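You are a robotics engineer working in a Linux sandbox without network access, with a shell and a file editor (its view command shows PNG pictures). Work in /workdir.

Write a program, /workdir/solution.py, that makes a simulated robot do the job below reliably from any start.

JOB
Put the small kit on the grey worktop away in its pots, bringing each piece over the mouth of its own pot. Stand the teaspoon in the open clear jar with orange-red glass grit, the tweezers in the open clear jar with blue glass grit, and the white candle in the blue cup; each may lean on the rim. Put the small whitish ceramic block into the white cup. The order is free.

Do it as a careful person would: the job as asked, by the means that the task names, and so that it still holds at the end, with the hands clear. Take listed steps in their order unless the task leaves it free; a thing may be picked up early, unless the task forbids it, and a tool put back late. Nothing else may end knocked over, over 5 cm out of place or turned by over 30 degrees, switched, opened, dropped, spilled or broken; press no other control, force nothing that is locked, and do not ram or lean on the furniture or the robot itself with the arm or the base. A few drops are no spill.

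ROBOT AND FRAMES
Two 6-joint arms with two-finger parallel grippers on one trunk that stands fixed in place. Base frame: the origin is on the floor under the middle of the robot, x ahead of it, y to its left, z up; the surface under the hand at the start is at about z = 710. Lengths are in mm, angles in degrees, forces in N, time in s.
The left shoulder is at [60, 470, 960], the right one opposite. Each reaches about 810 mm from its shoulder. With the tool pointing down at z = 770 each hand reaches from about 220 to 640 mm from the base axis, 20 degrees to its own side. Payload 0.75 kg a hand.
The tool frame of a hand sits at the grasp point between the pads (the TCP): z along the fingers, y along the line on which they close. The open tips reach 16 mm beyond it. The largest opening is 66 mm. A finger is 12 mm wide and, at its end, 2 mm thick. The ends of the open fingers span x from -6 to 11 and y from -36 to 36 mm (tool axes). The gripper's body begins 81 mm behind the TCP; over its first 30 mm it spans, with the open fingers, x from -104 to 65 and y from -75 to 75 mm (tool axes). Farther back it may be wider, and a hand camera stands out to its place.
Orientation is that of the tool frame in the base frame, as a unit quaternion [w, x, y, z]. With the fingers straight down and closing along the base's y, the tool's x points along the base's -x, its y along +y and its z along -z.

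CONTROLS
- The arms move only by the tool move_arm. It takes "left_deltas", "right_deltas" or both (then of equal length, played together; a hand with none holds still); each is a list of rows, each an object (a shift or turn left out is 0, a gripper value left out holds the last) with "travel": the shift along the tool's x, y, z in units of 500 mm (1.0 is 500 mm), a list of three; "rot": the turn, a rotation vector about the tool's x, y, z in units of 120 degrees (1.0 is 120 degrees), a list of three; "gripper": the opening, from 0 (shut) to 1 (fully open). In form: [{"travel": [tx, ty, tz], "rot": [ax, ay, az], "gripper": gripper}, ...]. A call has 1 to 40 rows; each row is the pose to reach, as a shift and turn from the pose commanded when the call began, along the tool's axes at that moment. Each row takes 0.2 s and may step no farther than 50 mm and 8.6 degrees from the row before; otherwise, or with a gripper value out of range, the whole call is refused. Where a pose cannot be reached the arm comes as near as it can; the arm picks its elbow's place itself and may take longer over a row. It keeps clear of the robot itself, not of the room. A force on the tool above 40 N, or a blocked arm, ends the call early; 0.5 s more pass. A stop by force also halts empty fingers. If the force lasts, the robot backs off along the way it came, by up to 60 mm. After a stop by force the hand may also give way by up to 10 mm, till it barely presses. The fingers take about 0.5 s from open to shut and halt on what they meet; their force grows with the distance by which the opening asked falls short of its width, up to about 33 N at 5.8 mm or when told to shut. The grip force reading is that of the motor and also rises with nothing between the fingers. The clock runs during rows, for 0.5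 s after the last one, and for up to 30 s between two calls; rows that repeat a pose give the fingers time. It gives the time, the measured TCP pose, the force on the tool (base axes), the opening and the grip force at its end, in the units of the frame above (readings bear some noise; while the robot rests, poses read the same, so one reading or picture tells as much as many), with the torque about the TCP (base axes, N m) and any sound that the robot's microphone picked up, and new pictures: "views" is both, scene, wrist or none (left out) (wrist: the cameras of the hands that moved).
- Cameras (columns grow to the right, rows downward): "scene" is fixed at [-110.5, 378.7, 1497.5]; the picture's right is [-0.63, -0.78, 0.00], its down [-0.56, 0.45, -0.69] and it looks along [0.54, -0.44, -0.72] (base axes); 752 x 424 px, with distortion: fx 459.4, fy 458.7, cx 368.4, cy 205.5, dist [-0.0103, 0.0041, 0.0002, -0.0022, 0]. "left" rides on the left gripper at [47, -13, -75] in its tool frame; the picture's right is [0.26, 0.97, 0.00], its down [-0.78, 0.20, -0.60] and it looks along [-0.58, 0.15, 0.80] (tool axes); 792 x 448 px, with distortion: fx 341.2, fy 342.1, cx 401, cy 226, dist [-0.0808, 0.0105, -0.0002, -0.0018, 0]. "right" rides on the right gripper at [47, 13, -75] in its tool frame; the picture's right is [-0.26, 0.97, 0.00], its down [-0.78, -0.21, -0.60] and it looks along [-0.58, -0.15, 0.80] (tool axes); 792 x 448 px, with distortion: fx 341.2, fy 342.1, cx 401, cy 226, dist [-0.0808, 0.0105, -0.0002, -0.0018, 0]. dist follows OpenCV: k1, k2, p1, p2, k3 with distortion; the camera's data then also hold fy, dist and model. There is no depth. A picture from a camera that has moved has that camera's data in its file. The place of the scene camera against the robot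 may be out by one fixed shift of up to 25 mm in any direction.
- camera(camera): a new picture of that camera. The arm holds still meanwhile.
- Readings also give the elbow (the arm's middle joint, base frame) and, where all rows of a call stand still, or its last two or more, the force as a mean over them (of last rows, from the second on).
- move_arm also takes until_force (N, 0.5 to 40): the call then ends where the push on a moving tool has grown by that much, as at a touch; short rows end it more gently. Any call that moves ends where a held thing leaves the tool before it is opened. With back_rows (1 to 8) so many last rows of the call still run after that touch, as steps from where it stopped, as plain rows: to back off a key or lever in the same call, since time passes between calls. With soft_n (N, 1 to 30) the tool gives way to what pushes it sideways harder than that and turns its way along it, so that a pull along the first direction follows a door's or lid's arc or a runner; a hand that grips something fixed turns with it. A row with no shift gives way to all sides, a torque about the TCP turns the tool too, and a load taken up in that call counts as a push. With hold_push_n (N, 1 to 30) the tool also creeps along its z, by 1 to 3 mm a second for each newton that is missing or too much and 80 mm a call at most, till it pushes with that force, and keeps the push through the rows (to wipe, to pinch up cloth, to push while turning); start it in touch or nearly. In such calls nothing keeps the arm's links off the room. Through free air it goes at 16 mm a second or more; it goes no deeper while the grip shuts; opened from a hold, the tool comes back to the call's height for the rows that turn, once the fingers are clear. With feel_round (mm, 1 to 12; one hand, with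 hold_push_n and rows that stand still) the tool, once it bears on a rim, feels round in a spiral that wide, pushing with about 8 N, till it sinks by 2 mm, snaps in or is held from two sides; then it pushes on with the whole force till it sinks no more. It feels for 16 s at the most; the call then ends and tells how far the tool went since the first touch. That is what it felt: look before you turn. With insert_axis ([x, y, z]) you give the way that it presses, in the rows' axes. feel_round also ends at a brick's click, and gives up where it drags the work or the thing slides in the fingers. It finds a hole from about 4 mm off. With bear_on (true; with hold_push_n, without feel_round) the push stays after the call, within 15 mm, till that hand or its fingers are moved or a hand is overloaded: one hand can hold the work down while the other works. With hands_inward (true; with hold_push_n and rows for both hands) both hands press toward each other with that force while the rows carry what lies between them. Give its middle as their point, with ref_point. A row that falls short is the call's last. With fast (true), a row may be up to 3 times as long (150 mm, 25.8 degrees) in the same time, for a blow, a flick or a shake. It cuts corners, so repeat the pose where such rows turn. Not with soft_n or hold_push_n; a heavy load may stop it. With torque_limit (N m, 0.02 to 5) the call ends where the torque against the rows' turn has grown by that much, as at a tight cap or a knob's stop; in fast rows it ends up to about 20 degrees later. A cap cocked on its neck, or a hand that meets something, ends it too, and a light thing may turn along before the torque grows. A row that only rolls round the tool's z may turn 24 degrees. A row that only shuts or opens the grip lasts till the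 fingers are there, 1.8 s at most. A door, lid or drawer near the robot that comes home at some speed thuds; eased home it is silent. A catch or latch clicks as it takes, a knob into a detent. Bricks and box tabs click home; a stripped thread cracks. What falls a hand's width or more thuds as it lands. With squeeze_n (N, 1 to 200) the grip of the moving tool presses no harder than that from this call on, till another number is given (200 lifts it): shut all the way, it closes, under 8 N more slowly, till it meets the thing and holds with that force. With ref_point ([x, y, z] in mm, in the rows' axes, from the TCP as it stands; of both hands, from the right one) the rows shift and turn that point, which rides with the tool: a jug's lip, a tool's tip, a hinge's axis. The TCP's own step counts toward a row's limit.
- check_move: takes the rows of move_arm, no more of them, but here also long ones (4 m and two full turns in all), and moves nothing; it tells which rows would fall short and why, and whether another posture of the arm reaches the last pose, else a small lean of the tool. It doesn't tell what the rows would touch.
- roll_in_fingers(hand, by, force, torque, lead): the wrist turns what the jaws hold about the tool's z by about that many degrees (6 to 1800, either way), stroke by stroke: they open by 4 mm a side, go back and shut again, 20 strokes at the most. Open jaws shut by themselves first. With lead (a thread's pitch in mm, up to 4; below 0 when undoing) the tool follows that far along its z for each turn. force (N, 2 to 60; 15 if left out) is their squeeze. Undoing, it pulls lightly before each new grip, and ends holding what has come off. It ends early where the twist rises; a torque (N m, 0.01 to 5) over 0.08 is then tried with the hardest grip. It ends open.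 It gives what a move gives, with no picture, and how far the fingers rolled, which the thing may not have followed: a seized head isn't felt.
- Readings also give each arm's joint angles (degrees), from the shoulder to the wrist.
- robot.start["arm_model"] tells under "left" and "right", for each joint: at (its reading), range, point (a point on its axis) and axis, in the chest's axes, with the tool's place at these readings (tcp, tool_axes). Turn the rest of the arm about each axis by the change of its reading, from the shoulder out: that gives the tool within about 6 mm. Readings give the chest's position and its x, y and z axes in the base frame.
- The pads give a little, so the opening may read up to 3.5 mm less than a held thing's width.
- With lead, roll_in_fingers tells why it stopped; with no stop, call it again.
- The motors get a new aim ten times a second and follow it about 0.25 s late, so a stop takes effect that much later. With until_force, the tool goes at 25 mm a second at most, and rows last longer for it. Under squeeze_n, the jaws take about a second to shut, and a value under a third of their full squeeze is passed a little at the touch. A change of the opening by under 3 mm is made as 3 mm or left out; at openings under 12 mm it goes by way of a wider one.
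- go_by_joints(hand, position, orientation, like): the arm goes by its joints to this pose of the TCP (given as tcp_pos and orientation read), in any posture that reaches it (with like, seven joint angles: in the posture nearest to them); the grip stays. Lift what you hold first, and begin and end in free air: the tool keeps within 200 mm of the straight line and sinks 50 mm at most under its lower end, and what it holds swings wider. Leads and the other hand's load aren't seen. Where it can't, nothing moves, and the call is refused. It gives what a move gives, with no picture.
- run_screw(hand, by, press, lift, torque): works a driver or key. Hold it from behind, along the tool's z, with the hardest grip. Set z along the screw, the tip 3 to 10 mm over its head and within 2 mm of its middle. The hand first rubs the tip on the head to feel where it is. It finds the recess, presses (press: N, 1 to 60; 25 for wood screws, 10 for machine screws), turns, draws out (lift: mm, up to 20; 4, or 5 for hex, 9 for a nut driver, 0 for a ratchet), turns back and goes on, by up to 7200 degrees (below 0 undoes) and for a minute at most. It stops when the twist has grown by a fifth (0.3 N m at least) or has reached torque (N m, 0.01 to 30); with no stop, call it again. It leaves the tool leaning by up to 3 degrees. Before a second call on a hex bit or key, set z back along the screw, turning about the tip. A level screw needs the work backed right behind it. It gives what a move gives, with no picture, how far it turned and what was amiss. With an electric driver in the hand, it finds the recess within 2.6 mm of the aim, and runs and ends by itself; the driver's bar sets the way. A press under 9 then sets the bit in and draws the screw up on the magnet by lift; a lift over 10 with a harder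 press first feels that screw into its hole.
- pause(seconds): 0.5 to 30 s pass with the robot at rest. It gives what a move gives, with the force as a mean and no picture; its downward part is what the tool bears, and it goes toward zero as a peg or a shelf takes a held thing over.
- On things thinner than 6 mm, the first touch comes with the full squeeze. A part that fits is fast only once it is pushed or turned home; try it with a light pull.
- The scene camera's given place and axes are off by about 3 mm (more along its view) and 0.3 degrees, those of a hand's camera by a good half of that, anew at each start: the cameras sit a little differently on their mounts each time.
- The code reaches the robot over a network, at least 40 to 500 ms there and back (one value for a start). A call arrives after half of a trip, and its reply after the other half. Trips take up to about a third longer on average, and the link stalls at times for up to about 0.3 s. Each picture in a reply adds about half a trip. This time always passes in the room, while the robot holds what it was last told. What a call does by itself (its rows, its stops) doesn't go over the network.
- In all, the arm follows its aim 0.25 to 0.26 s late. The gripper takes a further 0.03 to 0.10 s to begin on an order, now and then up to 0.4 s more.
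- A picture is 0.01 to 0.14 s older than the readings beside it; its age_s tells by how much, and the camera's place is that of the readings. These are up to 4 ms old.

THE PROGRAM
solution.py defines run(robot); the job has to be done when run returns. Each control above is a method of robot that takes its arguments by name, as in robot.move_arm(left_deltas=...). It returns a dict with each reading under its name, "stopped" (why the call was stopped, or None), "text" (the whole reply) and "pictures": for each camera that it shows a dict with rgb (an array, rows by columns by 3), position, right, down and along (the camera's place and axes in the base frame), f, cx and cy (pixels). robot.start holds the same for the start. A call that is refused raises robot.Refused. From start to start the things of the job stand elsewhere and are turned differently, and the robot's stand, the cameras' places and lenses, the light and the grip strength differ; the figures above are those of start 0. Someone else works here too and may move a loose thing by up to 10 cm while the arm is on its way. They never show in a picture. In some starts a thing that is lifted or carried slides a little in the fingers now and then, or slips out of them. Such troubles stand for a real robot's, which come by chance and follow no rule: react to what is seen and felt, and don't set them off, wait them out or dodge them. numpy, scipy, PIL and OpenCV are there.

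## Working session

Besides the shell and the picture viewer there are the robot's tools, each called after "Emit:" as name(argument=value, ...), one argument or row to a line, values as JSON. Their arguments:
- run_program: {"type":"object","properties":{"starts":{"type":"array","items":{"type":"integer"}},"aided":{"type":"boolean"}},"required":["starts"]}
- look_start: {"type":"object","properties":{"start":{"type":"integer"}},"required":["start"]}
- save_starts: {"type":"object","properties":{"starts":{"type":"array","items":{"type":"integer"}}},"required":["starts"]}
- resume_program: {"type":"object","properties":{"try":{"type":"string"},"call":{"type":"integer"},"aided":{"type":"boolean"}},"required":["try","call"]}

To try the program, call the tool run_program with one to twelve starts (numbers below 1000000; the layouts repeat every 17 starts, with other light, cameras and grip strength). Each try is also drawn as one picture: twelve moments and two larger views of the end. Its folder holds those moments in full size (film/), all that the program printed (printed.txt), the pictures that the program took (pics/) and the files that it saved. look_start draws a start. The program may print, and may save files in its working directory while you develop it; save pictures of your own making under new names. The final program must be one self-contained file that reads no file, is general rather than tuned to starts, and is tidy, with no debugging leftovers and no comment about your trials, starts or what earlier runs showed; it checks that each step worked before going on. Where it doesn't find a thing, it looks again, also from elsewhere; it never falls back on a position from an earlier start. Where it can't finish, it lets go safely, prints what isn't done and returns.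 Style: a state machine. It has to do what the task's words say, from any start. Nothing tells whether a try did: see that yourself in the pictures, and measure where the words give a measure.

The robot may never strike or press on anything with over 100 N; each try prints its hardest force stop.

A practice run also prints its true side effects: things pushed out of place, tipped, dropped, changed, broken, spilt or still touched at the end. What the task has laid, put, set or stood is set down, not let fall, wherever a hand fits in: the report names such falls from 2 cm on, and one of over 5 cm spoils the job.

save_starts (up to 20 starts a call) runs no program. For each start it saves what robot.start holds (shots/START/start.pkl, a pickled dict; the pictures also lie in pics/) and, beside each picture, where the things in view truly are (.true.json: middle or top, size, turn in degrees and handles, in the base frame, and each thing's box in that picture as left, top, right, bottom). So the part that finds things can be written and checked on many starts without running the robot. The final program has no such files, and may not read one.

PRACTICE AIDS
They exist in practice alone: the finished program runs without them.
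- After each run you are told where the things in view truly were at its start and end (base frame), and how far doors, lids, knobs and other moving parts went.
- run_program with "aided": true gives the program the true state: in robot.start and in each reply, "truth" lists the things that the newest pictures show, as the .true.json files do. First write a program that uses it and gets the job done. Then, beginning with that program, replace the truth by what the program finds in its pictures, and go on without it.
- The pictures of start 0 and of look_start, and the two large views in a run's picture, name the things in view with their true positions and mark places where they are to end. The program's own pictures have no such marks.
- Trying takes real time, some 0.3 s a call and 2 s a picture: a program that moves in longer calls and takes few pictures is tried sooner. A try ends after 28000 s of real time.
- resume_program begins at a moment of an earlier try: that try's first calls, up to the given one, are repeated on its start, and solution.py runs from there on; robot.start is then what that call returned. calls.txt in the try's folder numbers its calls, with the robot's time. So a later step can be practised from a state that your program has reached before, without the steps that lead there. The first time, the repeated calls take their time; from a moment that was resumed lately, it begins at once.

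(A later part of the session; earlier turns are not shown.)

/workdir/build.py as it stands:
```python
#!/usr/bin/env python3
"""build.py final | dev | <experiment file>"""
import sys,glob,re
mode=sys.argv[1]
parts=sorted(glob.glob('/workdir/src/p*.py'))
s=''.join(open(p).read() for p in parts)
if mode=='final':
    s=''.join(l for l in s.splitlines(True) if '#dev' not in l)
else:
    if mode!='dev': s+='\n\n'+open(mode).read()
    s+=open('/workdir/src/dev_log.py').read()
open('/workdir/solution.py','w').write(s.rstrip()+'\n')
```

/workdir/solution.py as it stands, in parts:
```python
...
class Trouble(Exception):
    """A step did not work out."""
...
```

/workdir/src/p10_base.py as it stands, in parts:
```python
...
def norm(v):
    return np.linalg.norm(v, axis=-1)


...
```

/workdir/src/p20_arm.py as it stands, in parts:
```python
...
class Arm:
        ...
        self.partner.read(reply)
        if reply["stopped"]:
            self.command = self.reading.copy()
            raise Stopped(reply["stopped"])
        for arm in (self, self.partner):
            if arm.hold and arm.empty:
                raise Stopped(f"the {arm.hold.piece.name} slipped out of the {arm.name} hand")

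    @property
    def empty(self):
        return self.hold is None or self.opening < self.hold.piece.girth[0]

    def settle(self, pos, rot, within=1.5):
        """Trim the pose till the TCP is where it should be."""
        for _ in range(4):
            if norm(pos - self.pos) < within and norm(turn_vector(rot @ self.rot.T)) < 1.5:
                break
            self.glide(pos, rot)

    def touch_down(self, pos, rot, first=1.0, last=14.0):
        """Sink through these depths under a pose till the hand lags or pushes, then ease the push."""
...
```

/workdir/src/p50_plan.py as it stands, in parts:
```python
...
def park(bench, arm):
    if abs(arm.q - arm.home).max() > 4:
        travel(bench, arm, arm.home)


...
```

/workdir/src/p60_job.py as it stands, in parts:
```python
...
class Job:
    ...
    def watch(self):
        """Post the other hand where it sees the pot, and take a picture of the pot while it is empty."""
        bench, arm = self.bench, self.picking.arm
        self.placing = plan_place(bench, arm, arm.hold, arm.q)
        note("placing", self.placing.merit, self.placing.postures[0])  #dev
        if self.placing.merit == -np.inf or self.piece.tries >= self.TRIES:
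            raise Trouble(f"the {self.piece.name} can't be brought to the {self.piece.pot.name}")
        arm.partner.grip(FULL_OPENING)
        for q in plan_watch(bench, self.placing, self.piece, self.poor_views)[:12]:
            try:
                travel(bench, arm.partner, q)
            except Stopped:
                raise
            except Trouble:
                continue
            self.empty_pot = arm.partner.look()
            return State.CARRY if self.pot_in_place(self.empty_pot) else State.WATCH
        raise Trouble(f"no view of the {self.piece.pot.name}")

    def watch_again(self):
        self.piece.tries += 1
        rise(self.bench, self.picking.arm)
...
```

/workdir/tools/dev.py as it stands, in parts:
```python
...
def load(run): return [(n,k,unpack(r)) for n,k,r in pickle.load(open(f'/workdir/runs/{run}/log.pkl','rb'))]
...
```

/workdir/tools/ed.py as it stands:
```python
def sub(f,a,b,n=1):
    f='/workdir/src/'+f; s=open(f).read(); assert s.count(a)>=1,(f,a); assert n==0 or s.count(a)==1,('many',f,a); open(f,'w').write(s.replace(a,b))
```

```bash
cd /workdir && export OMP_NUM_THREADS=1 && cat > /tmp/e.py <<'E'
import sys; sys.path.insert(0,'tools')
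from ed import sub
sub('p50_plan.py', '''    if abs(arm.q - arm.home).max() > 4:
''', '''    if not arm.parked:
''')
sub('p20_arm.py', '''    def settle(self, pos, rot, within=1.5):''', '''    @property
    def parked(self):
        return abs(self.q - self.home).max() <= 4

    def settle(self, pos, rot, within=1.5):''')
sub('p60_job.py', '''        raise Trouble(f"no view of the {self.piece.pot.name}")

    def watch_again(self):
''', '''        if arm.parked:
            raise Trouble(f"no view of the {self.piece.pot.name}")
        return self.watch_again()

    def watch_again(self):
        """Take the loaded hand out of the way, for a fresh look at the pot."""
''')
E
python /tmp/e.py && ./build.py final && python tools/unused.py | head -20 | tr '\n' ' '; awk 'length>120' solution.py | wc -l; grep -nE "note\(|EXTRA|true_state|#dev|truth|open\(|pickle" solution.py | head; wc -l solution.py; cp solution.py bak/final_v4.py; rm -rf bak/src_v4; cp -r src bak/src_v4; sed -n 60,171p src/p30_view.py
```

```text
def survey def choose def approach def rake def grasp def nudge def lay def watch def carry def release def check def recover undefined set() 0
1888 solution.py

# ------------------------------------------------------------------ self-calibration

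def feature_tracks(views):
    """Features that show in three or more views, as lists of (view index, image coordinates)."""
    sift, matcher = cv2.SIFT_create(1500, contrastThreshold=0.02), cv2.BFMatcher()
    spots, descriptors = [], []
    for view in views:
        keys, found = sift.detectAndCompute(cv2.cvtColor(view.rgb, cv2.COLOR_RGB2GRAY), view.free)
        spots.append(view.normalised([np.subtract(k.pt, 0.25) for k in keys]) if keys else [])
        descriptors.append(found)
    parent = {}

    def root(node):
        while parent.setdefault(node, node) != node:
            node = parent[node]
        return node

    for i, j in itertools.combinations(range(len(views)), 2):
        if min(len(spots[i]), len(spots[j])) < 12:
            continue
        pairs = np.array([(a.queryIdx, a.trainIdx)
                          for a, b in matcher.knnMatch(descriptors[i], descriptors[j], k=2)
                          if a.distance < 0.72 * b.distance], int).reshape(-1, 2)
        rays_i = unit(spots[i][pairs[:, 0]] @ views[i].rot.T)
        rays_j = unit(spots[j][pairs[:, 1]] @ views[j].rot.T)
        depths = np.arange(120.0, 900.0, 20.0)[:, None, None]
        miss = norm(unit(views[i].pos + depths * rays_i - views[j].pos) - rays_j)
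        pairs = pairs[miss.min(0) < 0.2]
        if len(pairs) < 10:
            continue
        _, agree = cv2.findEssentialMat(spots[i][pairs[:, 0], :2], spots[j][pairs[:, 1], :2], np.eye(3),
                                        cv2.RANSAC, 0.999, 1.0 / views[i].focal[0])
        if agree is not None and agree.sum() >= 10:
            for a, b in pairs[agree.ravel() > 0]:
                parent[root((i, a))] = root((j, b))
    groups = {}
    for node in list(parent):
        groups.setdefault(root(node), []).append(node)
    return [[(i, spots[i][k]) for i, k in group] for group in groups.values()
            if len({i for i, _ in group}) == len(group) >= 3]


def calibrate(arms, views):
    """Bundle adjustment for the joints' zero errors and the cameras' mounts.

    Sets them in the arms, corrects the views' poses and returns the well-seen feature points.
    """
    tracks = feature_tracks(views)
    if len(tracks) < 40:
        raise Trouble("too few features to calibrate the arms")
    seen_in = np.array([i for track in tracks for i, _ in track])
    point_of = np.array([k for k, track in enumerate(tracks) for _ in track])
    spots = np.array([spot for track in tracks for _, spot in track])
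    of_arm = [0.6, 0.6, 0.6, 2.5, 2.5, 2.5] + [0.2, 0.2, 0.2, 1.5, 1.5, 4.0] + [6.0, 6.0, 2.0]
    of_view = [0.1, 0.1, 0.1, 0.5, 0.5, 0.5]
    spread = np.array(of_arm * len(arms) + of_view * len(views))
    own = np.array([np.r_[15 * arms.index(view.arm) + np.arange(15), 15 * len(arms) + 6 * i + np.arange(6)]
                    for i, view in enumerate(views)])

    def poses(values):
        both = [view.pose_for(v[:6], v[6:12] + v[15:], v[12:15]) for view, v in zip(views, values)]
        return np.array([b[0] for b in both]), np.array([b[1] for b in both])

    def errors(pose, points):
        local = np.einsum("ni,nij->nj", points[point_of] - pose[0][seen_in], pose[1][seen_in])
        return (local[:, :2] / np.maximum(local[:, 2:], 20) - spots[:, :2]) * views[0].focal[0]

    def summed(index, terms, size):
        total = np.zeros((size,) + terms.shape[1:])
        np.add.at(total, index, terms)
        return total

    params = np.zeros(len(spread))
    pos, rot = poses(params[own])
    rays = unit(np.einsum("nij,nj->ni", rot[seen_in], spots))
    points = summed(point_of, pos[seen_in] + 400 * rays, len(tracks)) / np.bincount(point_of)[:, None]
    for step in range(30):
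        pose = poses(params[own])
        error = errors(pose, points)
        weight = 1 / (1 + norm(error) ** 2 / max(0.7, 40 * 0.75 ** step) ** 2) / 0.5 ** 2
        by_own = np.stack([errors(poses(params[own] + d), points) - error for d in 1e-3 * np.eye(21)], 2) * 1e3
        by_point = np.stack([errors(pose, points + d) - error for d in 1e-2 * np.eye(3)], 2) * 1e2
        by_param = np.zeros((len(error), 2, len(params)))
        np.put_along_axis(by_param, own[seen_in][:, None, :].repeat(2, 1), by_own, 2)
        weighted = by_param * weight[:, None, None]
        point_t = np.swapaxes(by_point, 1, 2) * weight[:, None, None]
        point_inverse = np.linalg.inv(summed(point_of, point_t @ by_point, len(tracks)) + 1e-4 * np.eye(3))
        point_pull = summed(point_of, point_t @ error[:, :, None], len(tracks))
        link = summed(point_of, point_t @ by_param, len(tracks))
        flat_link = link.reshape(-1, len(params)).T
        normal = (weighted.reshape(-1, len(params)).T @ by_param.reshape(-1, len(params))
                  - flat_link @ (point_inverse @ link).reshape(-1, len(params)) + np.diag(spread ** -2))
        pull = (weighted.reshape(-1, len(params)).T @ error.ravel() + params / spread ** 2
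                - flat_link @ (point_inverse @ point_pull).ravel())
        change = -np.linalg.solve(normal, pull)
        params += change
        points -= np.clip(point_inverse @ (point_pull + link @ change[:, None]), -60, 60)[:, :, 0]

    pose = poses(params[own])
    good = norm(errors(pose, points)) < 1.5
    for k, arm in enumerate(arms):
        if sum(good[seen_in == i].sum() >= 10 for i, view in enumerate(views) if view.arm is arm) < 5:
            raise Trouble(f"too few good views to calibrate the {arm.name} arm")
    for k, arm in enumerate(arms):
        arm.set_errors(params[15 * k:15 * k + 15])
    for view, pos, rot in zip(views, *pose):
        view.pos, view.rot = pos, rot
        view.mask_robot()
    return points[np.bincount(point_of, good) >= 3]
```

Emit:
run_program(
  starts=[1045,1046,1047,1048,1049,1050,1051,1052,1053],
)

```text
start 1045: the program ran to its end; ended at 586 s after 421 calls; force stops 0; side effects: none; picture: runs/038_start1045/film.png
truly, at the start (base frame, mm): teaspoon middle [340.0, 6.0, 717.0], turned -121.0 degrees; jar use orange top [463.0, 19.0, 714.0], turned -83.0 degrees; tweezers middle [339.0, 226.0, 711.0], turned -107.0 degrees; jar use blue top [425.0, 134.0, 714.0], turned 155.0 degrees; spare candle middle [303.0, 330.0, 719.0], turned -90.0 degrees; cup top [478.0, 280.0, 714.0], turned -26.0 degrees; tall kiln post middle [328.0, -201.0, 735.0], turned -130.0 degrees; mixing cup middle [478.0, -108.0, 738.0], turned 161.0 degrees; frit stock jar middle [649.0, 310.0, 1065.0], turned -84.0 degrees; jar lid middle [651.0, 318.0, 968.0], turned -98.0 degrees; frit stock jar middle [651.0, 397.0, 1065.0], turned -89.0 degrees; jar lid middle [655.0, 404.0, 968.0], turned -104.0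 degrees; jar lid middle [649.0, 310.0, 1117.0], turned -84.0 degrees; jar lid middle [650.0, 239.0, 968.0], turned -109.0 degrees; frit stock jar middle [654.0, 229.0, 1065.0], turned -82.0 degrees; frit stock jar middle [651.0, 318.0, 916.0], turned -98.0 degrees
truly, at the end (base frame, mm): teaspoon middle [474.0, 21.0, 785.0], turned -175.0 degrees; jar use orange top [463.0, 19.0, 714.0], turned -83.0 degrees; tweezers middle [416.0, 124.0, 795.0], turned -135.0 degrees; jar use blue top [425.0, 134.0, 714.0], turned 155.0 degrees; spare candle middle [480.0, 279.0, 781.0], turned 67.0 degrees; cup top [479.0, 280.0, 714.0], turned -26.0 degrees; tall kiln post middle [482.0, -104.0, 739.0], turned 150.0 degrees; mixing cup middle [479.0, -107.0, 738.0], turned 160.0 degrees; jar lid middle [649.0, 310.0, 1117.0], turned -84.0 degrees; powder stock jar middle [654.0, -333.0, 1137.0], turned -108.0 degrees; frit stock jar middle [649.0, 310.0, 1065.0], turned -84.0 degrees; jar lid middle [643.0, -293.0, 1012.0], turned -86.0 degrees; frit stock jar middle [651.0, 397.0, 1065.0], turned -89.0 degrees; powder stock jar middle [651.0, -259.0, 1137.0], turned -105.0 degrees; jar lid middle [644.0, -221.0, 1012.0], turned -89.0 degrees; frit stock jar middle [654.0, 229.0, 1065.0], turned -82.0 degrees
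truly, parts that move: tweezers arm turns from 0 (shut) to 4 (open) degrees: -0 at the start, -0 to -0 on the way, -0 at the end
approach: the tweezers may have been moved

start 1046: the program ran to its end; ended at 633 s after 434 calls; force stops 0; side effects: none; picture: runs/038_start1046/film.png
truly, at the start (base frame, mm): teaspoon middle [262.0, -55.0, 717.0], turned -98.0 degrees; jar use orange top [448.0, -32.0, 714.0], turned -114.0 degrees; tweezers middle [298.0, 212.0, 711.0], turned 120.0 degrees; jar use blue top [412.0, 121.0, 714.0], turned -2.0 degrees; spare candle middle [303.0, 330.0, 719.0], turned -90.0 degrees; cup top [448.0, 351.0, 714.0], turned -63.0 degrees; tall kiln post middle [358.0, -333.0, 735.0], turned -25.0 degrees; mixing cup middle [384.0, -189.0, 738.0], turned -49.0 degrees; frit jar middle [412.0, 121.0, 767.0], turned -2.0 degrees; jar lid middle [650.0, 239.0, 968.0], turned -109.0 degrees; jar lid middle [654.0, 159.0, 968.0], turned -94.0 degrees; frit stock jar middle [654.0, 229.0, 1065.0], turned -82.0 degrees; frit stock jar middle [650.0, 239.0, 916.0], turned -109.0 degrees; frit stock jar middle [654.0, 159.0, 916.0], turned -94.0 degrees; frit stock jar middle [649.0, 310.0, 1065.0], turned -84.0 degrees; jar lid middle [651.0, 318.0, 968.0], turned -98.0 degrees
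truly, at the end (base frame, mm): teaspoon middle [460.0, -31.0, 786.0], turned -177.0 degrees; jar use orange top [448.0, -32.0, 714.0], turned -114.0 degrees; tweezers middle [414.0, 119.0, 794.0], turned 101.0 degrees; jar use blue top [412.0, 121.0, 714.0], turned -2.0 degrees; spare candle middle [450.0, 352.0, 781.0], turned 118.0 degrees; cup top [449.0, 351.0, 714.0], turned -63.0 degrees; tall kiln post middle [386.0, -190.0, 739.0], turned -12.0 degrees; mixing cup middle [386.0, -188.0, 738.0], turned -49.0 degrees; powder stock jar middle [654.0, -333.0, 1137.0], turned -108.0 degrees; jar lid middle [643.0, -293.0, 1012.0], turned -86.0 degrees; frit stock jar middle [649.0, 310.0, 1065.0], turned -84.0 degrees; powder stock jar middle [651.0, -259.0, 1137.0], turned -105.0 degrees; powder stock jar middle [654.0, -413.0, 1137.0], turned -111.0 degrees; frit stock jar middle [651.0, 397.0, 1065.0], turned -89.0 degrees; jar lid middle [654.0, -333.0, 1189.0], turned -108.0 degrees; jar lid middle [651.0, -259.0, 1189.0], turned -105.0 degrees
truly, parts that move: tweezers arm turns from 0 (shut) to 4 (open) degrees: -0 at the start, -0 to -0 on the way, -0 at the end
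approach: the tweezers may have been moved
approach: the blue cup may have been moved

start 1047: the program ran to its end; ended at 593 s after 417 calls; force stops 0; side effects: none; picture: runs/038_start1047/film.png
truly, at the start (base frame, mm): teaspoon middle [275.0, 42.0, 717.0], turned -77.0 degrees; jar use orange top [457.0, -34.0, 714.0], turned -164.0 degrees; tweezers middle [344.0, 175.0, 711.0], turned -102.0 degrees; jar use blue top [445.0, 93.0, 714.0], turned -127.0 degrees; spare candle middle [303.0, 330.0, 719.0], turned -90.0 degrees; cup top [462.0, 325.0, 714.0], turned -95.0 degrees; tall kiln post middle [482.0, -223.0, 735.0], turned -39.0 degrees; mixing cup middle [352.0, -156.0, 738.0], turned -135.0 degrees; frit stock jar middle [643.0, 154.0, 1065.0], turned -104.0 degrees; frit stock jar middle [654.0, 229.0, 1065.0], turned -82.0 degrees; jar lid middle [650.0, 239.0, 968.0], turned -109.0 degrees; jar lid middle [643.0, 154.0, 1117.0], turned -104.0 degrees; jar lid middle [654.0, 159.0, 968.0], turned -94.0 degrees; frit jar middle [457.0, -34.0, 767.0], turned -164.0 degrees; frit jar middle [445.0, 93.0, 767.0], turned -127.0 degrees; frit stock jar middle [649.0, 310.0, 1065.0], turned -84.0 degrees
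truly, at the end (base frame, mm): teaspoon middle [467.0, -33.0, 785.0], turned -174.0 degrees; jar use orange top [457.0, -34.0, 714.0], turned -164.0 degrees; tweezers middle [453.0, 78.0, 792.0], turned 114.0 degrees; jar use blue top [445.0, 93.0, 714.0], turned -127.0 degrees; spare candle middle [464.0, 325.0, 781.0], turned 116.0 degrees; tall kiln post middle [362.0, -156.0, 739.0], turned -31.0 degrees; mixing cup middle [355.0, -155.0, 738.0], turned -135.0 degrees; jar lid middle [649.0, 310.0, 1117.0], turned -84.0 degrees; frit stock jar middle [649.0, 310.0, 1065.0], turned -84.0 degrees; frit stock jar middle [651.0, 397.0, 1065.0], turned -89.0 degrees; frit stock jar middle [650.0, 324.0, 1213.0], turned -88.0 degrees; frit stock jar middle [654.0, 229.0, 1065.0], turned -82.0 degrees; powder stock jar middle [643.0, -293.0, 960.0], turned -86.0 degrees; jar lid middle [643.0, 154.0, 1117.0], turned -104.0 degrees; frit stock jar middle [643.0, 154.0, 1065.0], turned -104.0 degrees; powder stock jar middle [651.0, -407.0, 960.0], turned -92.0 degrees
truly, parts that move: tweezers arm turns from 0 (shut) to 4 (open) degrees: -0 at the start, -0 to -0 on the way, -0 at the end
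approach: the white cup may have been moved

start 1048: the program ran to its end; ended at 1002 s after 591 calls; force stops 0; side effects: none; picture: runs/038_start1048/film.png
truly, at the start (base frame, mm): teaspoon middle [347.0, 41.0, 717.0], turned 79.0 degrees; jar use orange top [485.0, -13.0, 714.0], turned 69.0 degrees; tweezers middle [527.0, 352.0, 711.0], turned 3.0 degrees; jar use blue top [514.0, 91.0, 714.0], turned -134.0 degrees; spare candle middle [353.0, 330.0, 719.0], turned -90.0 degrees; cup top [503.0, 273.0, 714.0], turned 154.0 degrees; tall kiln post middle [369.0, -250.0, 735.0], turned -140.0 degrees; mixing cup middle [495.0, -144.0, 738.0], turned 53.0 degrees; frit stock jar middle [693.0, 154.0, 1065.0], turned -104.0 degrees; jar lid middle [693.0, 154.0, 1117.0], turned -104.0 degrees; frit stock jar middle [704.0, 229.0, 1065.0], turned -82.0 degrees; jar lid middle [704.0, 229.0, 1117.0], turned -82.0 degrees; frit stock jar middle [699.0, 310.0, 1065.0], turned -84.0 degrees; jar lid middle [699.0, 310.0, 1117.0], turned -84.0 degrees; jar lid middle [700.0, 239.0, 968.0], turned -109.0 degrees; frit jar middle [485.0, -13.0, 767.0], turned 69.0 degrees
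truly, at the end (base frame, mm): teaspoon middle [469.0, -19.0, 785.0], turned 23.0 degrees; tweezers middle [504.0, 93.0, 791.0], turned -13.0 degrees; jar use blue top [514.0, 91.0, 714.0], turned -134.0 degrees; spare candle middle [505.0, 271.0, 781.0], turned 108.0 degrees; cup top [504.0, 273.0, 714.0], turned 154.0 degrees; tall kiln post middle [500.0, -143.0, 742.0], turned 108.0 degrees; mixing cup middle [499.0, -142.0, 738.0], turned 51.0 degrees; powder stock jar middle [704.0, -333.0, 1137.0], turned -108.0 degrees; jar lid middle [693.0, -293.0, 1012.0], turned -86.0 degrees; powder stock jar middle [701.0, -259.0, 1137.0], turned -105.0 degrees; jar lid middle [699.0, 310.0, 1117.0], turned -84.0 degrees; powder stock jar middle [704.0, -413.0, 1137.0], turned -111.0 degrees; jar lid middle [704.0, -333.0, 1189.0], turned -108.0 degrees; frit stock jar middle [699.0, 310.0, 1065.0], turned -84.0 degrees; frit stock jar middle [701.0, 397.0, 1065.0], turned -89.0 degrees; jar lid middle [701.0, -259.0, 1189.0], turned -105.0 degrees
truly, parts that move: tweezers arm turns from 0 (shut) to 4 (open) degrees: -0 at the start, -0 to -0 on the way, -0 at the end
carry: stopped in row 4 (right hand): the held thing left the tool; the commanded pose is now the measured one
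approach: the block may have been moved
lift: stopped in row 12 (right hand): the held thing left the tool; the commanded pose is now the measured one
carry: the tweezers didn't come to rest over the jar with blue grit
Not confirmed by sight: the teaspoon, let go in the jar with orange-red grit.

start 1049: the program ran to its end; ended at 646 s after 377 calls; force stops 0; side effects: none; picture: runs/038_start1049/film.png
truly, at the start (base frame, mm): teaspoon middle [371.0, -252.0, 717.0], turned -65.0 degrees; jar use orange top [524.0, -77.0, 714.0], turned -16.0 degrees; tweezers middle [306.0, 82.0, 711.0], turned -105.0 degrees; jar use blue top [428.0, -15.0, 714.0], turned 18.0 degrees; spare candle middle [353.0, 280.0, 719.0], turned -90.0 degrees; cup top [520.0, 297.0, 714.0], turned 82.0 degrees; tall kiln post middle [499.0, -201.0, 735.0], turned -83.0 degrees; mixing cup middle [527.0, -287.0, 738.0], turned -101.0 degrees; frit jar middle [428.0, -15.0, 767.0], turned 18.0 degrees; frit jar middle [524.0, -77.0, 767.0], turned -16.0 degrees; tweezers arm middle [303.0, 70.0, 715.0], turned to -0.0 degrees (shut 0.0, open 4.0); mixing cup middle [520.0, 297.0, 738.0], turned 82.0 degrees; powder stock jar middle [698.0, -197.0, 960.0], turned -96.0 degrees; jar lid middle [698.0, -197.0, 1012.0], turned -96.0 degrees; powder stock jar middle [705.0, -110.0, 960.0], turned -82.0 degrees; frit stock jar middle [700.0, 189.0, 916.0], turned -109.0 degrees
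truly, at the end (base frame, mm): teaspoon middle [527.0, -66.0, 786.0], turned -101.0 degrees; jar use orange top [524.0, -77.0, 714.0], turned -16.0 degrees; tweezers middle [419.0, -25.0, 791.0], turned 44.0 degrees; jar use blue top [428.0, -15.0, 714.0], turned 18.0 degrees; spare candle middle [521.0, 297.0, 781.0], turned 121.0 degrees; cup top [521.0, 297.0, 714.0], turned 82.0 degrees; tall kiln post middle [529.0, -293.0, 739.0], turned -97.0 degrees; mixing cup middle [528.0, -287.0, 738.0], turned -101.0 degrees; frit stock jar middle [701.0, 347.0, 1065.0], turned -89.0 degrees; frit stock jar middle [699.0, 260.0, 1065.0], turned -84.0 degrees; frit stock jar middle [700.0, 434.0, 1065.0], turned -91.0 degrees; jar lid middle [693.0, -343.0, 1012.0], turned -86.0 degrees; powder stock jar middle [701.0, -309.0, 1137.0], turned -105.0 degrees; powder stock jar middle [704.0, -383.0, 1137.0], turned -108.0 degrees; jar lid middle [694.0, -271.0, 1012.0], turned -89.0 degrees; jar lid middle [701.0, -309.0, 1189.0], turned -105.0 degrees
truly, parts that move: tweezers arm turns from 0 (shut) to 4 (open) degrees: -0 at the start, -0 to -0 on the way, -0 at the end
approach: the blue cup may have been moved

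start 1050: the program ran to its end; ended at 654 s after 419 calls; force stops 0; side effects: none; picture: runs/038_start1050/film.png
truly, at the start (base frame, mm): teaspoon middle [386.0, -189.0, 717.0], turned 141.0 degrees; jar use orange top [518.0, 7.0, 714.0], turned 77.0 degrees; tweezers middle [376.0, 145.0, 711.0], turned 157.0 degrees; jar use blue top [498.0, 106.0, 714.0], turned -163.0 degrees; spare candle middle [353.0, 330.0, 719.0], turned -90.0 degrees; cup top [522.0, 320.0, 714.0], turned 166.0 degrees; tall kiln post middle [451.0, -331.0, 735.0], turned -54.0 degrees; mixing cup middle [402.0, -48.0, 738.0], turned 23.0 degrees; frit stock jar middle [699.0, 310.0, 1065.0], turned -84.0 degrees; frit stock jar middle [704.0, 229.0, 1065.0], turned -82.0 degrees; jar lid middle [699.0, 310.0, 1117.0], turned -84.0 degrees; jar lid middle [700.0, 239.0, 968.0], turned -109.0 degrees; jar lid middle [704.0, 229.0, 1117.0], turned -82.0 degrees; jar lid middle [701.0, 318.0, 968.0], turned -98.0 degrees; frit stock jar middle [693.0, 154.0, 1065.0], turned -104.0 degrees; jar lid middle [693.0, 154.0, 1117.0], turned -104.0 degrees
truly, at the end (base frame, mm): teaspoon middle [526.0, 6.0, 788.0], turned 142.0 degrees; jar use orange top [518.0, 7.0, 714.0], turned 77.0 degrees; tweezers middle [486.0, 108.0, 795.0], turned 178.0 degrees; jar use blue top [498.0, 106.0, 714.0], turned -163.0 degrees; spare candle middle [525.0, 319.0, 781.0], turned 114.0 degrees; tall kiln post middle [403.0, -49.0, 739.0], turned -110.0 degrees; mixing cup middle [402.0, -48.0, 738.0], turned 23.0 degrees; jar lid middle [699.0, 310.0, 1117.0], turned -84.0 degrees; frit stock jar middle [699.0, 310.0, 1065.0], turned -84.0 degrees; powder stock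 jar middle [704.0, -333.0, 1137.0], turned -108.0 degrees; jar lid middle [701.0, 397.0, 1117.0], turned -89.0 degrees; jar lid middle [693.0, -293.0, 1012.0], turned -86.0 degrees; frit stock jar middle [701.0, 397.0, 1065.0], turned -89.0 degrees; frit stock jar middle [700.0, 324.0, 1213.0], turned -88.0 degrees; powder stock jar middle [701.0, -259.0, 1137.0], turned -105.0 degrees; powder stock jar middle [704.0, -413.0, 1137.0], turned -111.0 degrees
truly, parts that move: tweezers arm turns from 0 (shut) to 4 (open) degrees: -0 at the start, -0 to 0.1 on the way, -0 at the end
approach: the block may have been moved
lift: stopped in row 12 (right hand): the held thing left the tool; the commanded pose is now the measured one

start 1051: the program ran to its end; ended at 986 s after 532 calls; force stops 0; side effects: none; picture: runs/038_start1051/film.png
truly, at the start (base frame, mm): teaspoon middle [363.0, -119.0, 717.0], turned 104.0 degrees; jar use orange top [490.0, -80.0, 714.0], turned -149.0 degrees; tweezers middle [520.0, 191.0, 711.0], turned -5.0 degrees; jar use blue top [426.0, 109.0, 714.0], turned 36.0 degrees; spare candle middle [303.0, 330.0, 719.0], turned -90.0 degrees; cup top [483.0, 269.0, 714.0], turned -177.0 degrees; tall kiln post middle [343.0, -298.0, 735.0], turned -123.0 degrees; mixing cup middle [458.0, -235.0, 738.0], turned -153.0 degrees; frit jar middle [490.0, -80.0, 767.0], turned -149.0 degrees; powder stock jar middle [648.0, -147.0, 960.0], turned -96.0 degrees; jar lid middle [648.0, -147.0, 1012.0], turned -96.0 degrees; powder stock jar middle [644.0, -221.0, 960.0], turned -89.0 degrees; jar lid middle [644.0, -221.0, 1012.0], turned -89.0 degrees; powder stock jar middle [655.0, -60.0, 960.0],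 turned -82.0 degrees; jar lid middle [655.0, -60.0, 1012.0], turned -82.0 degrees; frit jar middle [426.0, 109.0, 767.0], turned 36.0 degrees
truly, at the end (base frame, mm): teaspoon middle [494.0, -72.0, 785.0], turned -95.0 degrees; jar use orange top [490.0, -80.0, 714.0], turned -149.0 degrees; tweezers middle [412.0, 106.0, 792.0], turned 42.0 degrees; jar use blue top [426.0, 109.0, 714.0], turned 36.0 degrees; spare candle middle [493.0, 267.0, 781.0], turned 84.0 degrees; cup top [486.0, 268.0, 714.0], turned -177.0 degrees; tall kiln post middle [465.0, -236.0, 739.0], turned -61.0 degrees; mixing cup middle [459.0, -234.0, 738.0], turned -153.0 degrees; jar lid middle [649.0, 310.0, 1117.0], turned -84.0 degrees; powder stock jar middle [654.0, -333.0, 1137.0], turned -108.0 degrees; frit stock jar middle [649.0, 310.0, 1065.0], turned -84.0 degrees; jar lid middle [643.0, -293.0, 1012.0], turned -86.0 degrees; jar lid middle [651.0, 397.0, 1117.0], turned -89.0 degrees; frit stock jar middle [651.0, 397.0, 1065.0], turned -89.0 degrees; frit stock jar middle [650.0, 324.0, 1213.0], turned -88.0 degrees; powder stock jar middle [651.0, -259.0, 1137.0], turned -105.0 degrees
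truly, parts that move: tweezers arm turns from 0 (shut) to 4 (open) degrees: -0 at the start, -0 to 2.5 on the way, -0 at the end
lift: stopped in row 11 (left hand): the held thing left the tool; the commanded pose is now the measured one
lift: stopped in row 12 (left hand): the held thing left the tool; the commanded pose is now the measured one
approach: the teaspoon may have been moved

start 1052: the program ran to its end; ended at 644 s after 456 calls; force stops 0; side effects: none; picture: runs/038_start1052/film.png
truly, at the start (base frame, mm): teaspoon middle [367.0, 13.0, 717.0], turned -116.0 degrees; jar use orange top [472.0, -85.0, 714.0], turned -148.0 degrees; tweezers middle [290.0, 285.0, 711.0], turned -173.0 degrees; jar use blue top [362.0, 194.0, 714.0], turned 32.0 degrees; spare candle middle [303.0, 330.0, 719.0], turned -90.0 degrees; cup top [488.0, 204.0, 714.0], turned -162.0 degrees; tall kiln post middle [277.0, -322.0, 735.0], turned 6.0 degrees; mixing cup middle [438.0, -223.0, 738.0], turned 11.0 degrees; frit jar middle [362.0, 194.0, 767.0], turned 32.0 degrees; mixing cup middle [488.0, 204.0, 738.0], turned -162.0 degrees; jar lid middle [650.0, 239.0, 968.0], turned -109.0 degrees; jar lid middle [654.0, 159.0, 968.0], turned -94.0 degrees; frit jar middle [472.0, -85.0, 767.0], turned -148.0 degrees; frit stock jar middle [654.0, 229.0, 1065.0], turned -82.0 degrees; frit stock jar middle [650.0, 239.0, 916.0], turned -109.0 degrees; frit stock jar middle [654.0, 159.0, 916.0], turned -94.0 degrees
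truly, at the end (base frame, mm): teaspoon middle [474.0, -99.0, 786.0], turned 97.0 degrees; jar use orange top [472.0, -85.0, 714.0], turned -148.0 degrees; tweezers middle [360.0, 178.0, 792.0], turned 81.0 degrees; jar use blue top [362.0, 194.0, 714.0], turned 32.0 degrees; spare candle middle [490.0, 226.0, 769.0], turned -12.0 degrees; cup top [489.0, 201.0, 714.0], turned -162.0 degrees; tall kiln post middle [444.0, -223.0, 739.0], turned -61.0 degrees; mixing cup middle [440.0, -222.0, 738.0], turned 11.0 degrees; frit stock jar middle [649.0, 310.0, 1065.0], turned -84.0 degrees; frit stock jar middle [651.0, 397.0, 1065.0], turned -89.0 degrees; powder stock jar middle [654.0, -333.0, 1137.0], turned -108.0 degrees; jar lid middle [643.0, -293.0, 1012.0], turned -86.0 degrees; powder stock jar middle [651.0, -259.0, 1137.0], turned -105.0 degrees; powder stock jar middle [654.0, -413.0, 1137.0], turned -111.0 degrees; frit stock jar middle [654.0, 229.0, 1065.0], turned -82.0 degrees; jar lid middle [654.0, -333.0, 1189.0], turned -108.0 degrees
truly, parts that move: tweezers arm turns from 0 (shut) to 4 (open) degrees: -0 at the start, -0 to 0.1 on the way, -0 at the end
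approach: the candle may have been moved

start 1053: the program ran to its end; ended at 724 s after 428 calls; force stops 0; side effects: none; picture: runs/038_start1053/film.png
truly, at the start (base frame, mm): teaspoon middle [350.0, 127.0, 717.0], turned -73.0 degrees; jar use orange top [449.0, 59.0, 714.0], turned 60.0 degrees; tweezers middle [315.0, 286.0, 711.0], turned 166.0 degrees; jar use blue top [453.0, 222.0, 714.0], turned -49.0 degrees; spare candle middle [303.0, 380.0, 719.0], turned -90.0 degrees; cup top [487.0, 366.0, 714.0], turned 110.0 degrees; tall kiln post middle [392.0, -41.0, 735.0], turned 155.0 degrees; mixing cup middle [418.0, -139.0, 738.0], turned -159.0 degrees; frit stock jar middle [649.0, 360.0, 1065.0], turned -84.0 degrees; jar lid middle [651.0, 368.0, 968.0], turned -98.0 degrees; frit stock jar middle [654.0, 279.0, 1065.0], turned -82.0 degrees; jar lid middle [650.0, 289.0, 968.0], turned -109.0 degrees; frit stock jar middle [651.0, 447.0, 1065.0], turned -89.0 degrees; jar lid middle [654.0, 279.0, 1117.0], turned -82.0 degrees; jar lid middle [651.0, 447.0, 1117.0], turned -89.0 degrees; frit stock jar middle [643.0, 204.0, 1065.0], turned -104.0 degrees
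truly, at the end (base frame, mm): teaspoon middle [460.0, 52.0, 786.0], turned 145.0 degrees; jar use orange top [449.0, 59.0, 714.0], turned 60.0 degrees; tweezers middle [451.0, 233.0, 791.0], turned -68.0 degrees; jar use blue top [453.0, 222.0, 714.0], turned -49.0 degrees; spare candle middle [484.0, 364.0, 781.0], turned 15.0 degrees; cup top [488.0, 366.0, 714.0], turned 110.0 degrees; tall kiln post middle [428.0, -129.0, 739.0], turned 147.0 degrees; mixing cup middle [423.0, -136.0, 738.0], turned -158.0 degrees; frit stock jar middle [649.0, 360.0, 1065.0], turned -84.0 degrees; jar lid middle [654.0, 279.0, 1117.0], turned -82.0 degrees; jar lid middle [643.0, -243.0, 1012.0], turned -86.0 degrees; frit stock jar middle [654.0, 279.0, 1065.0], turned -82.0 degrees; jar lid middle [651.0, 447.0, 1117.0], turned -89.0 degrees; jar lid middle [643.0, 204.0, 1117.0], turned -104.0 degrees; tweezers arm middle [449.0, 228.0, 779.0], turned to -0.0 degrees (shut 0.0, open 4.0); jar lid middle [651.0, 368.0, 968.0], turned -98.0 degrees
truly, parts that move: tweezers arm turns from 0 (shut) to 4 (open) degrees: -0 at the start, -0 to -0 on the way, -0 at the end
```

View /workdir/runs/038_start1052/film.png

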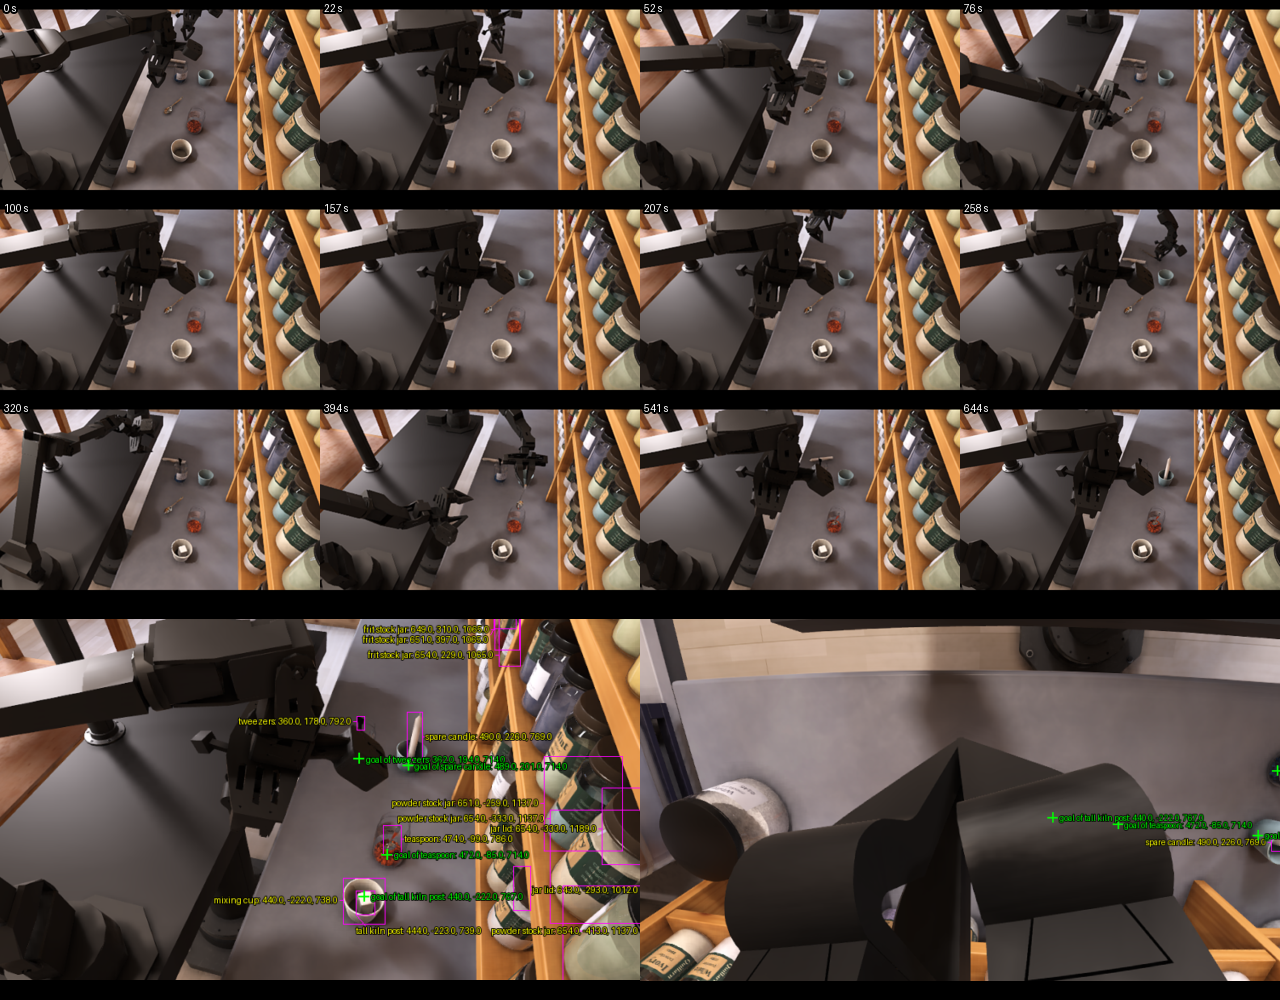

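```bash
cd /workdir; cat > tools/groups.py <<'E'
import sys,glob,json,numpy as np
for run in sys.argv[1:]:
    fs=sorted(glob.glob(f'/workdir/runs/{run}/pics/*.json'))
    P=[(f.split('/')[-1][:-5],np.array(json.load(open(f))['position'])) for f in fs]
    groups=[]
    for n,p in P:
        if groups and np.linalg.norm(groups[-1][1]-p)<4: groups[-1][0].append(n)
        else: groups.append(([n],p))
    print(run,len(fs),[g[0] for g in groups if len(g[0])>1])
E
python tools/groups.py 038_start1052 038_start1048
```

```text
038_start1052 103 [['137_left', '140_left', '142_left', '145_left', '162_left'], ['218_right', '224_right', '227_right', '229_right', '255_right'], ['305_right', '308_right', '311_right', '313_right', '334_right'], ['432_right', '441_right', '445_right', '447_right', '449_right', '468_right']]
038_start1048 157 [['300_left', '303_left', '305_left', '307_left', '324_left'], ['349_right', '353_right', '355_right', '360_right', '362_right'], ['433_right', '442_right', '444_right', '446_right', '472_right'], ['496_left', '504_left', '506_left', '508_left', '529_left'], ['586_right', '589_right', '591_right', '593_right', '611_right']]
```

```bash
cd /workdir && cmp solution.py bak/final_v4.py && echo same && wc -l solution.py
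```

```text
same
1888 solution.py
```

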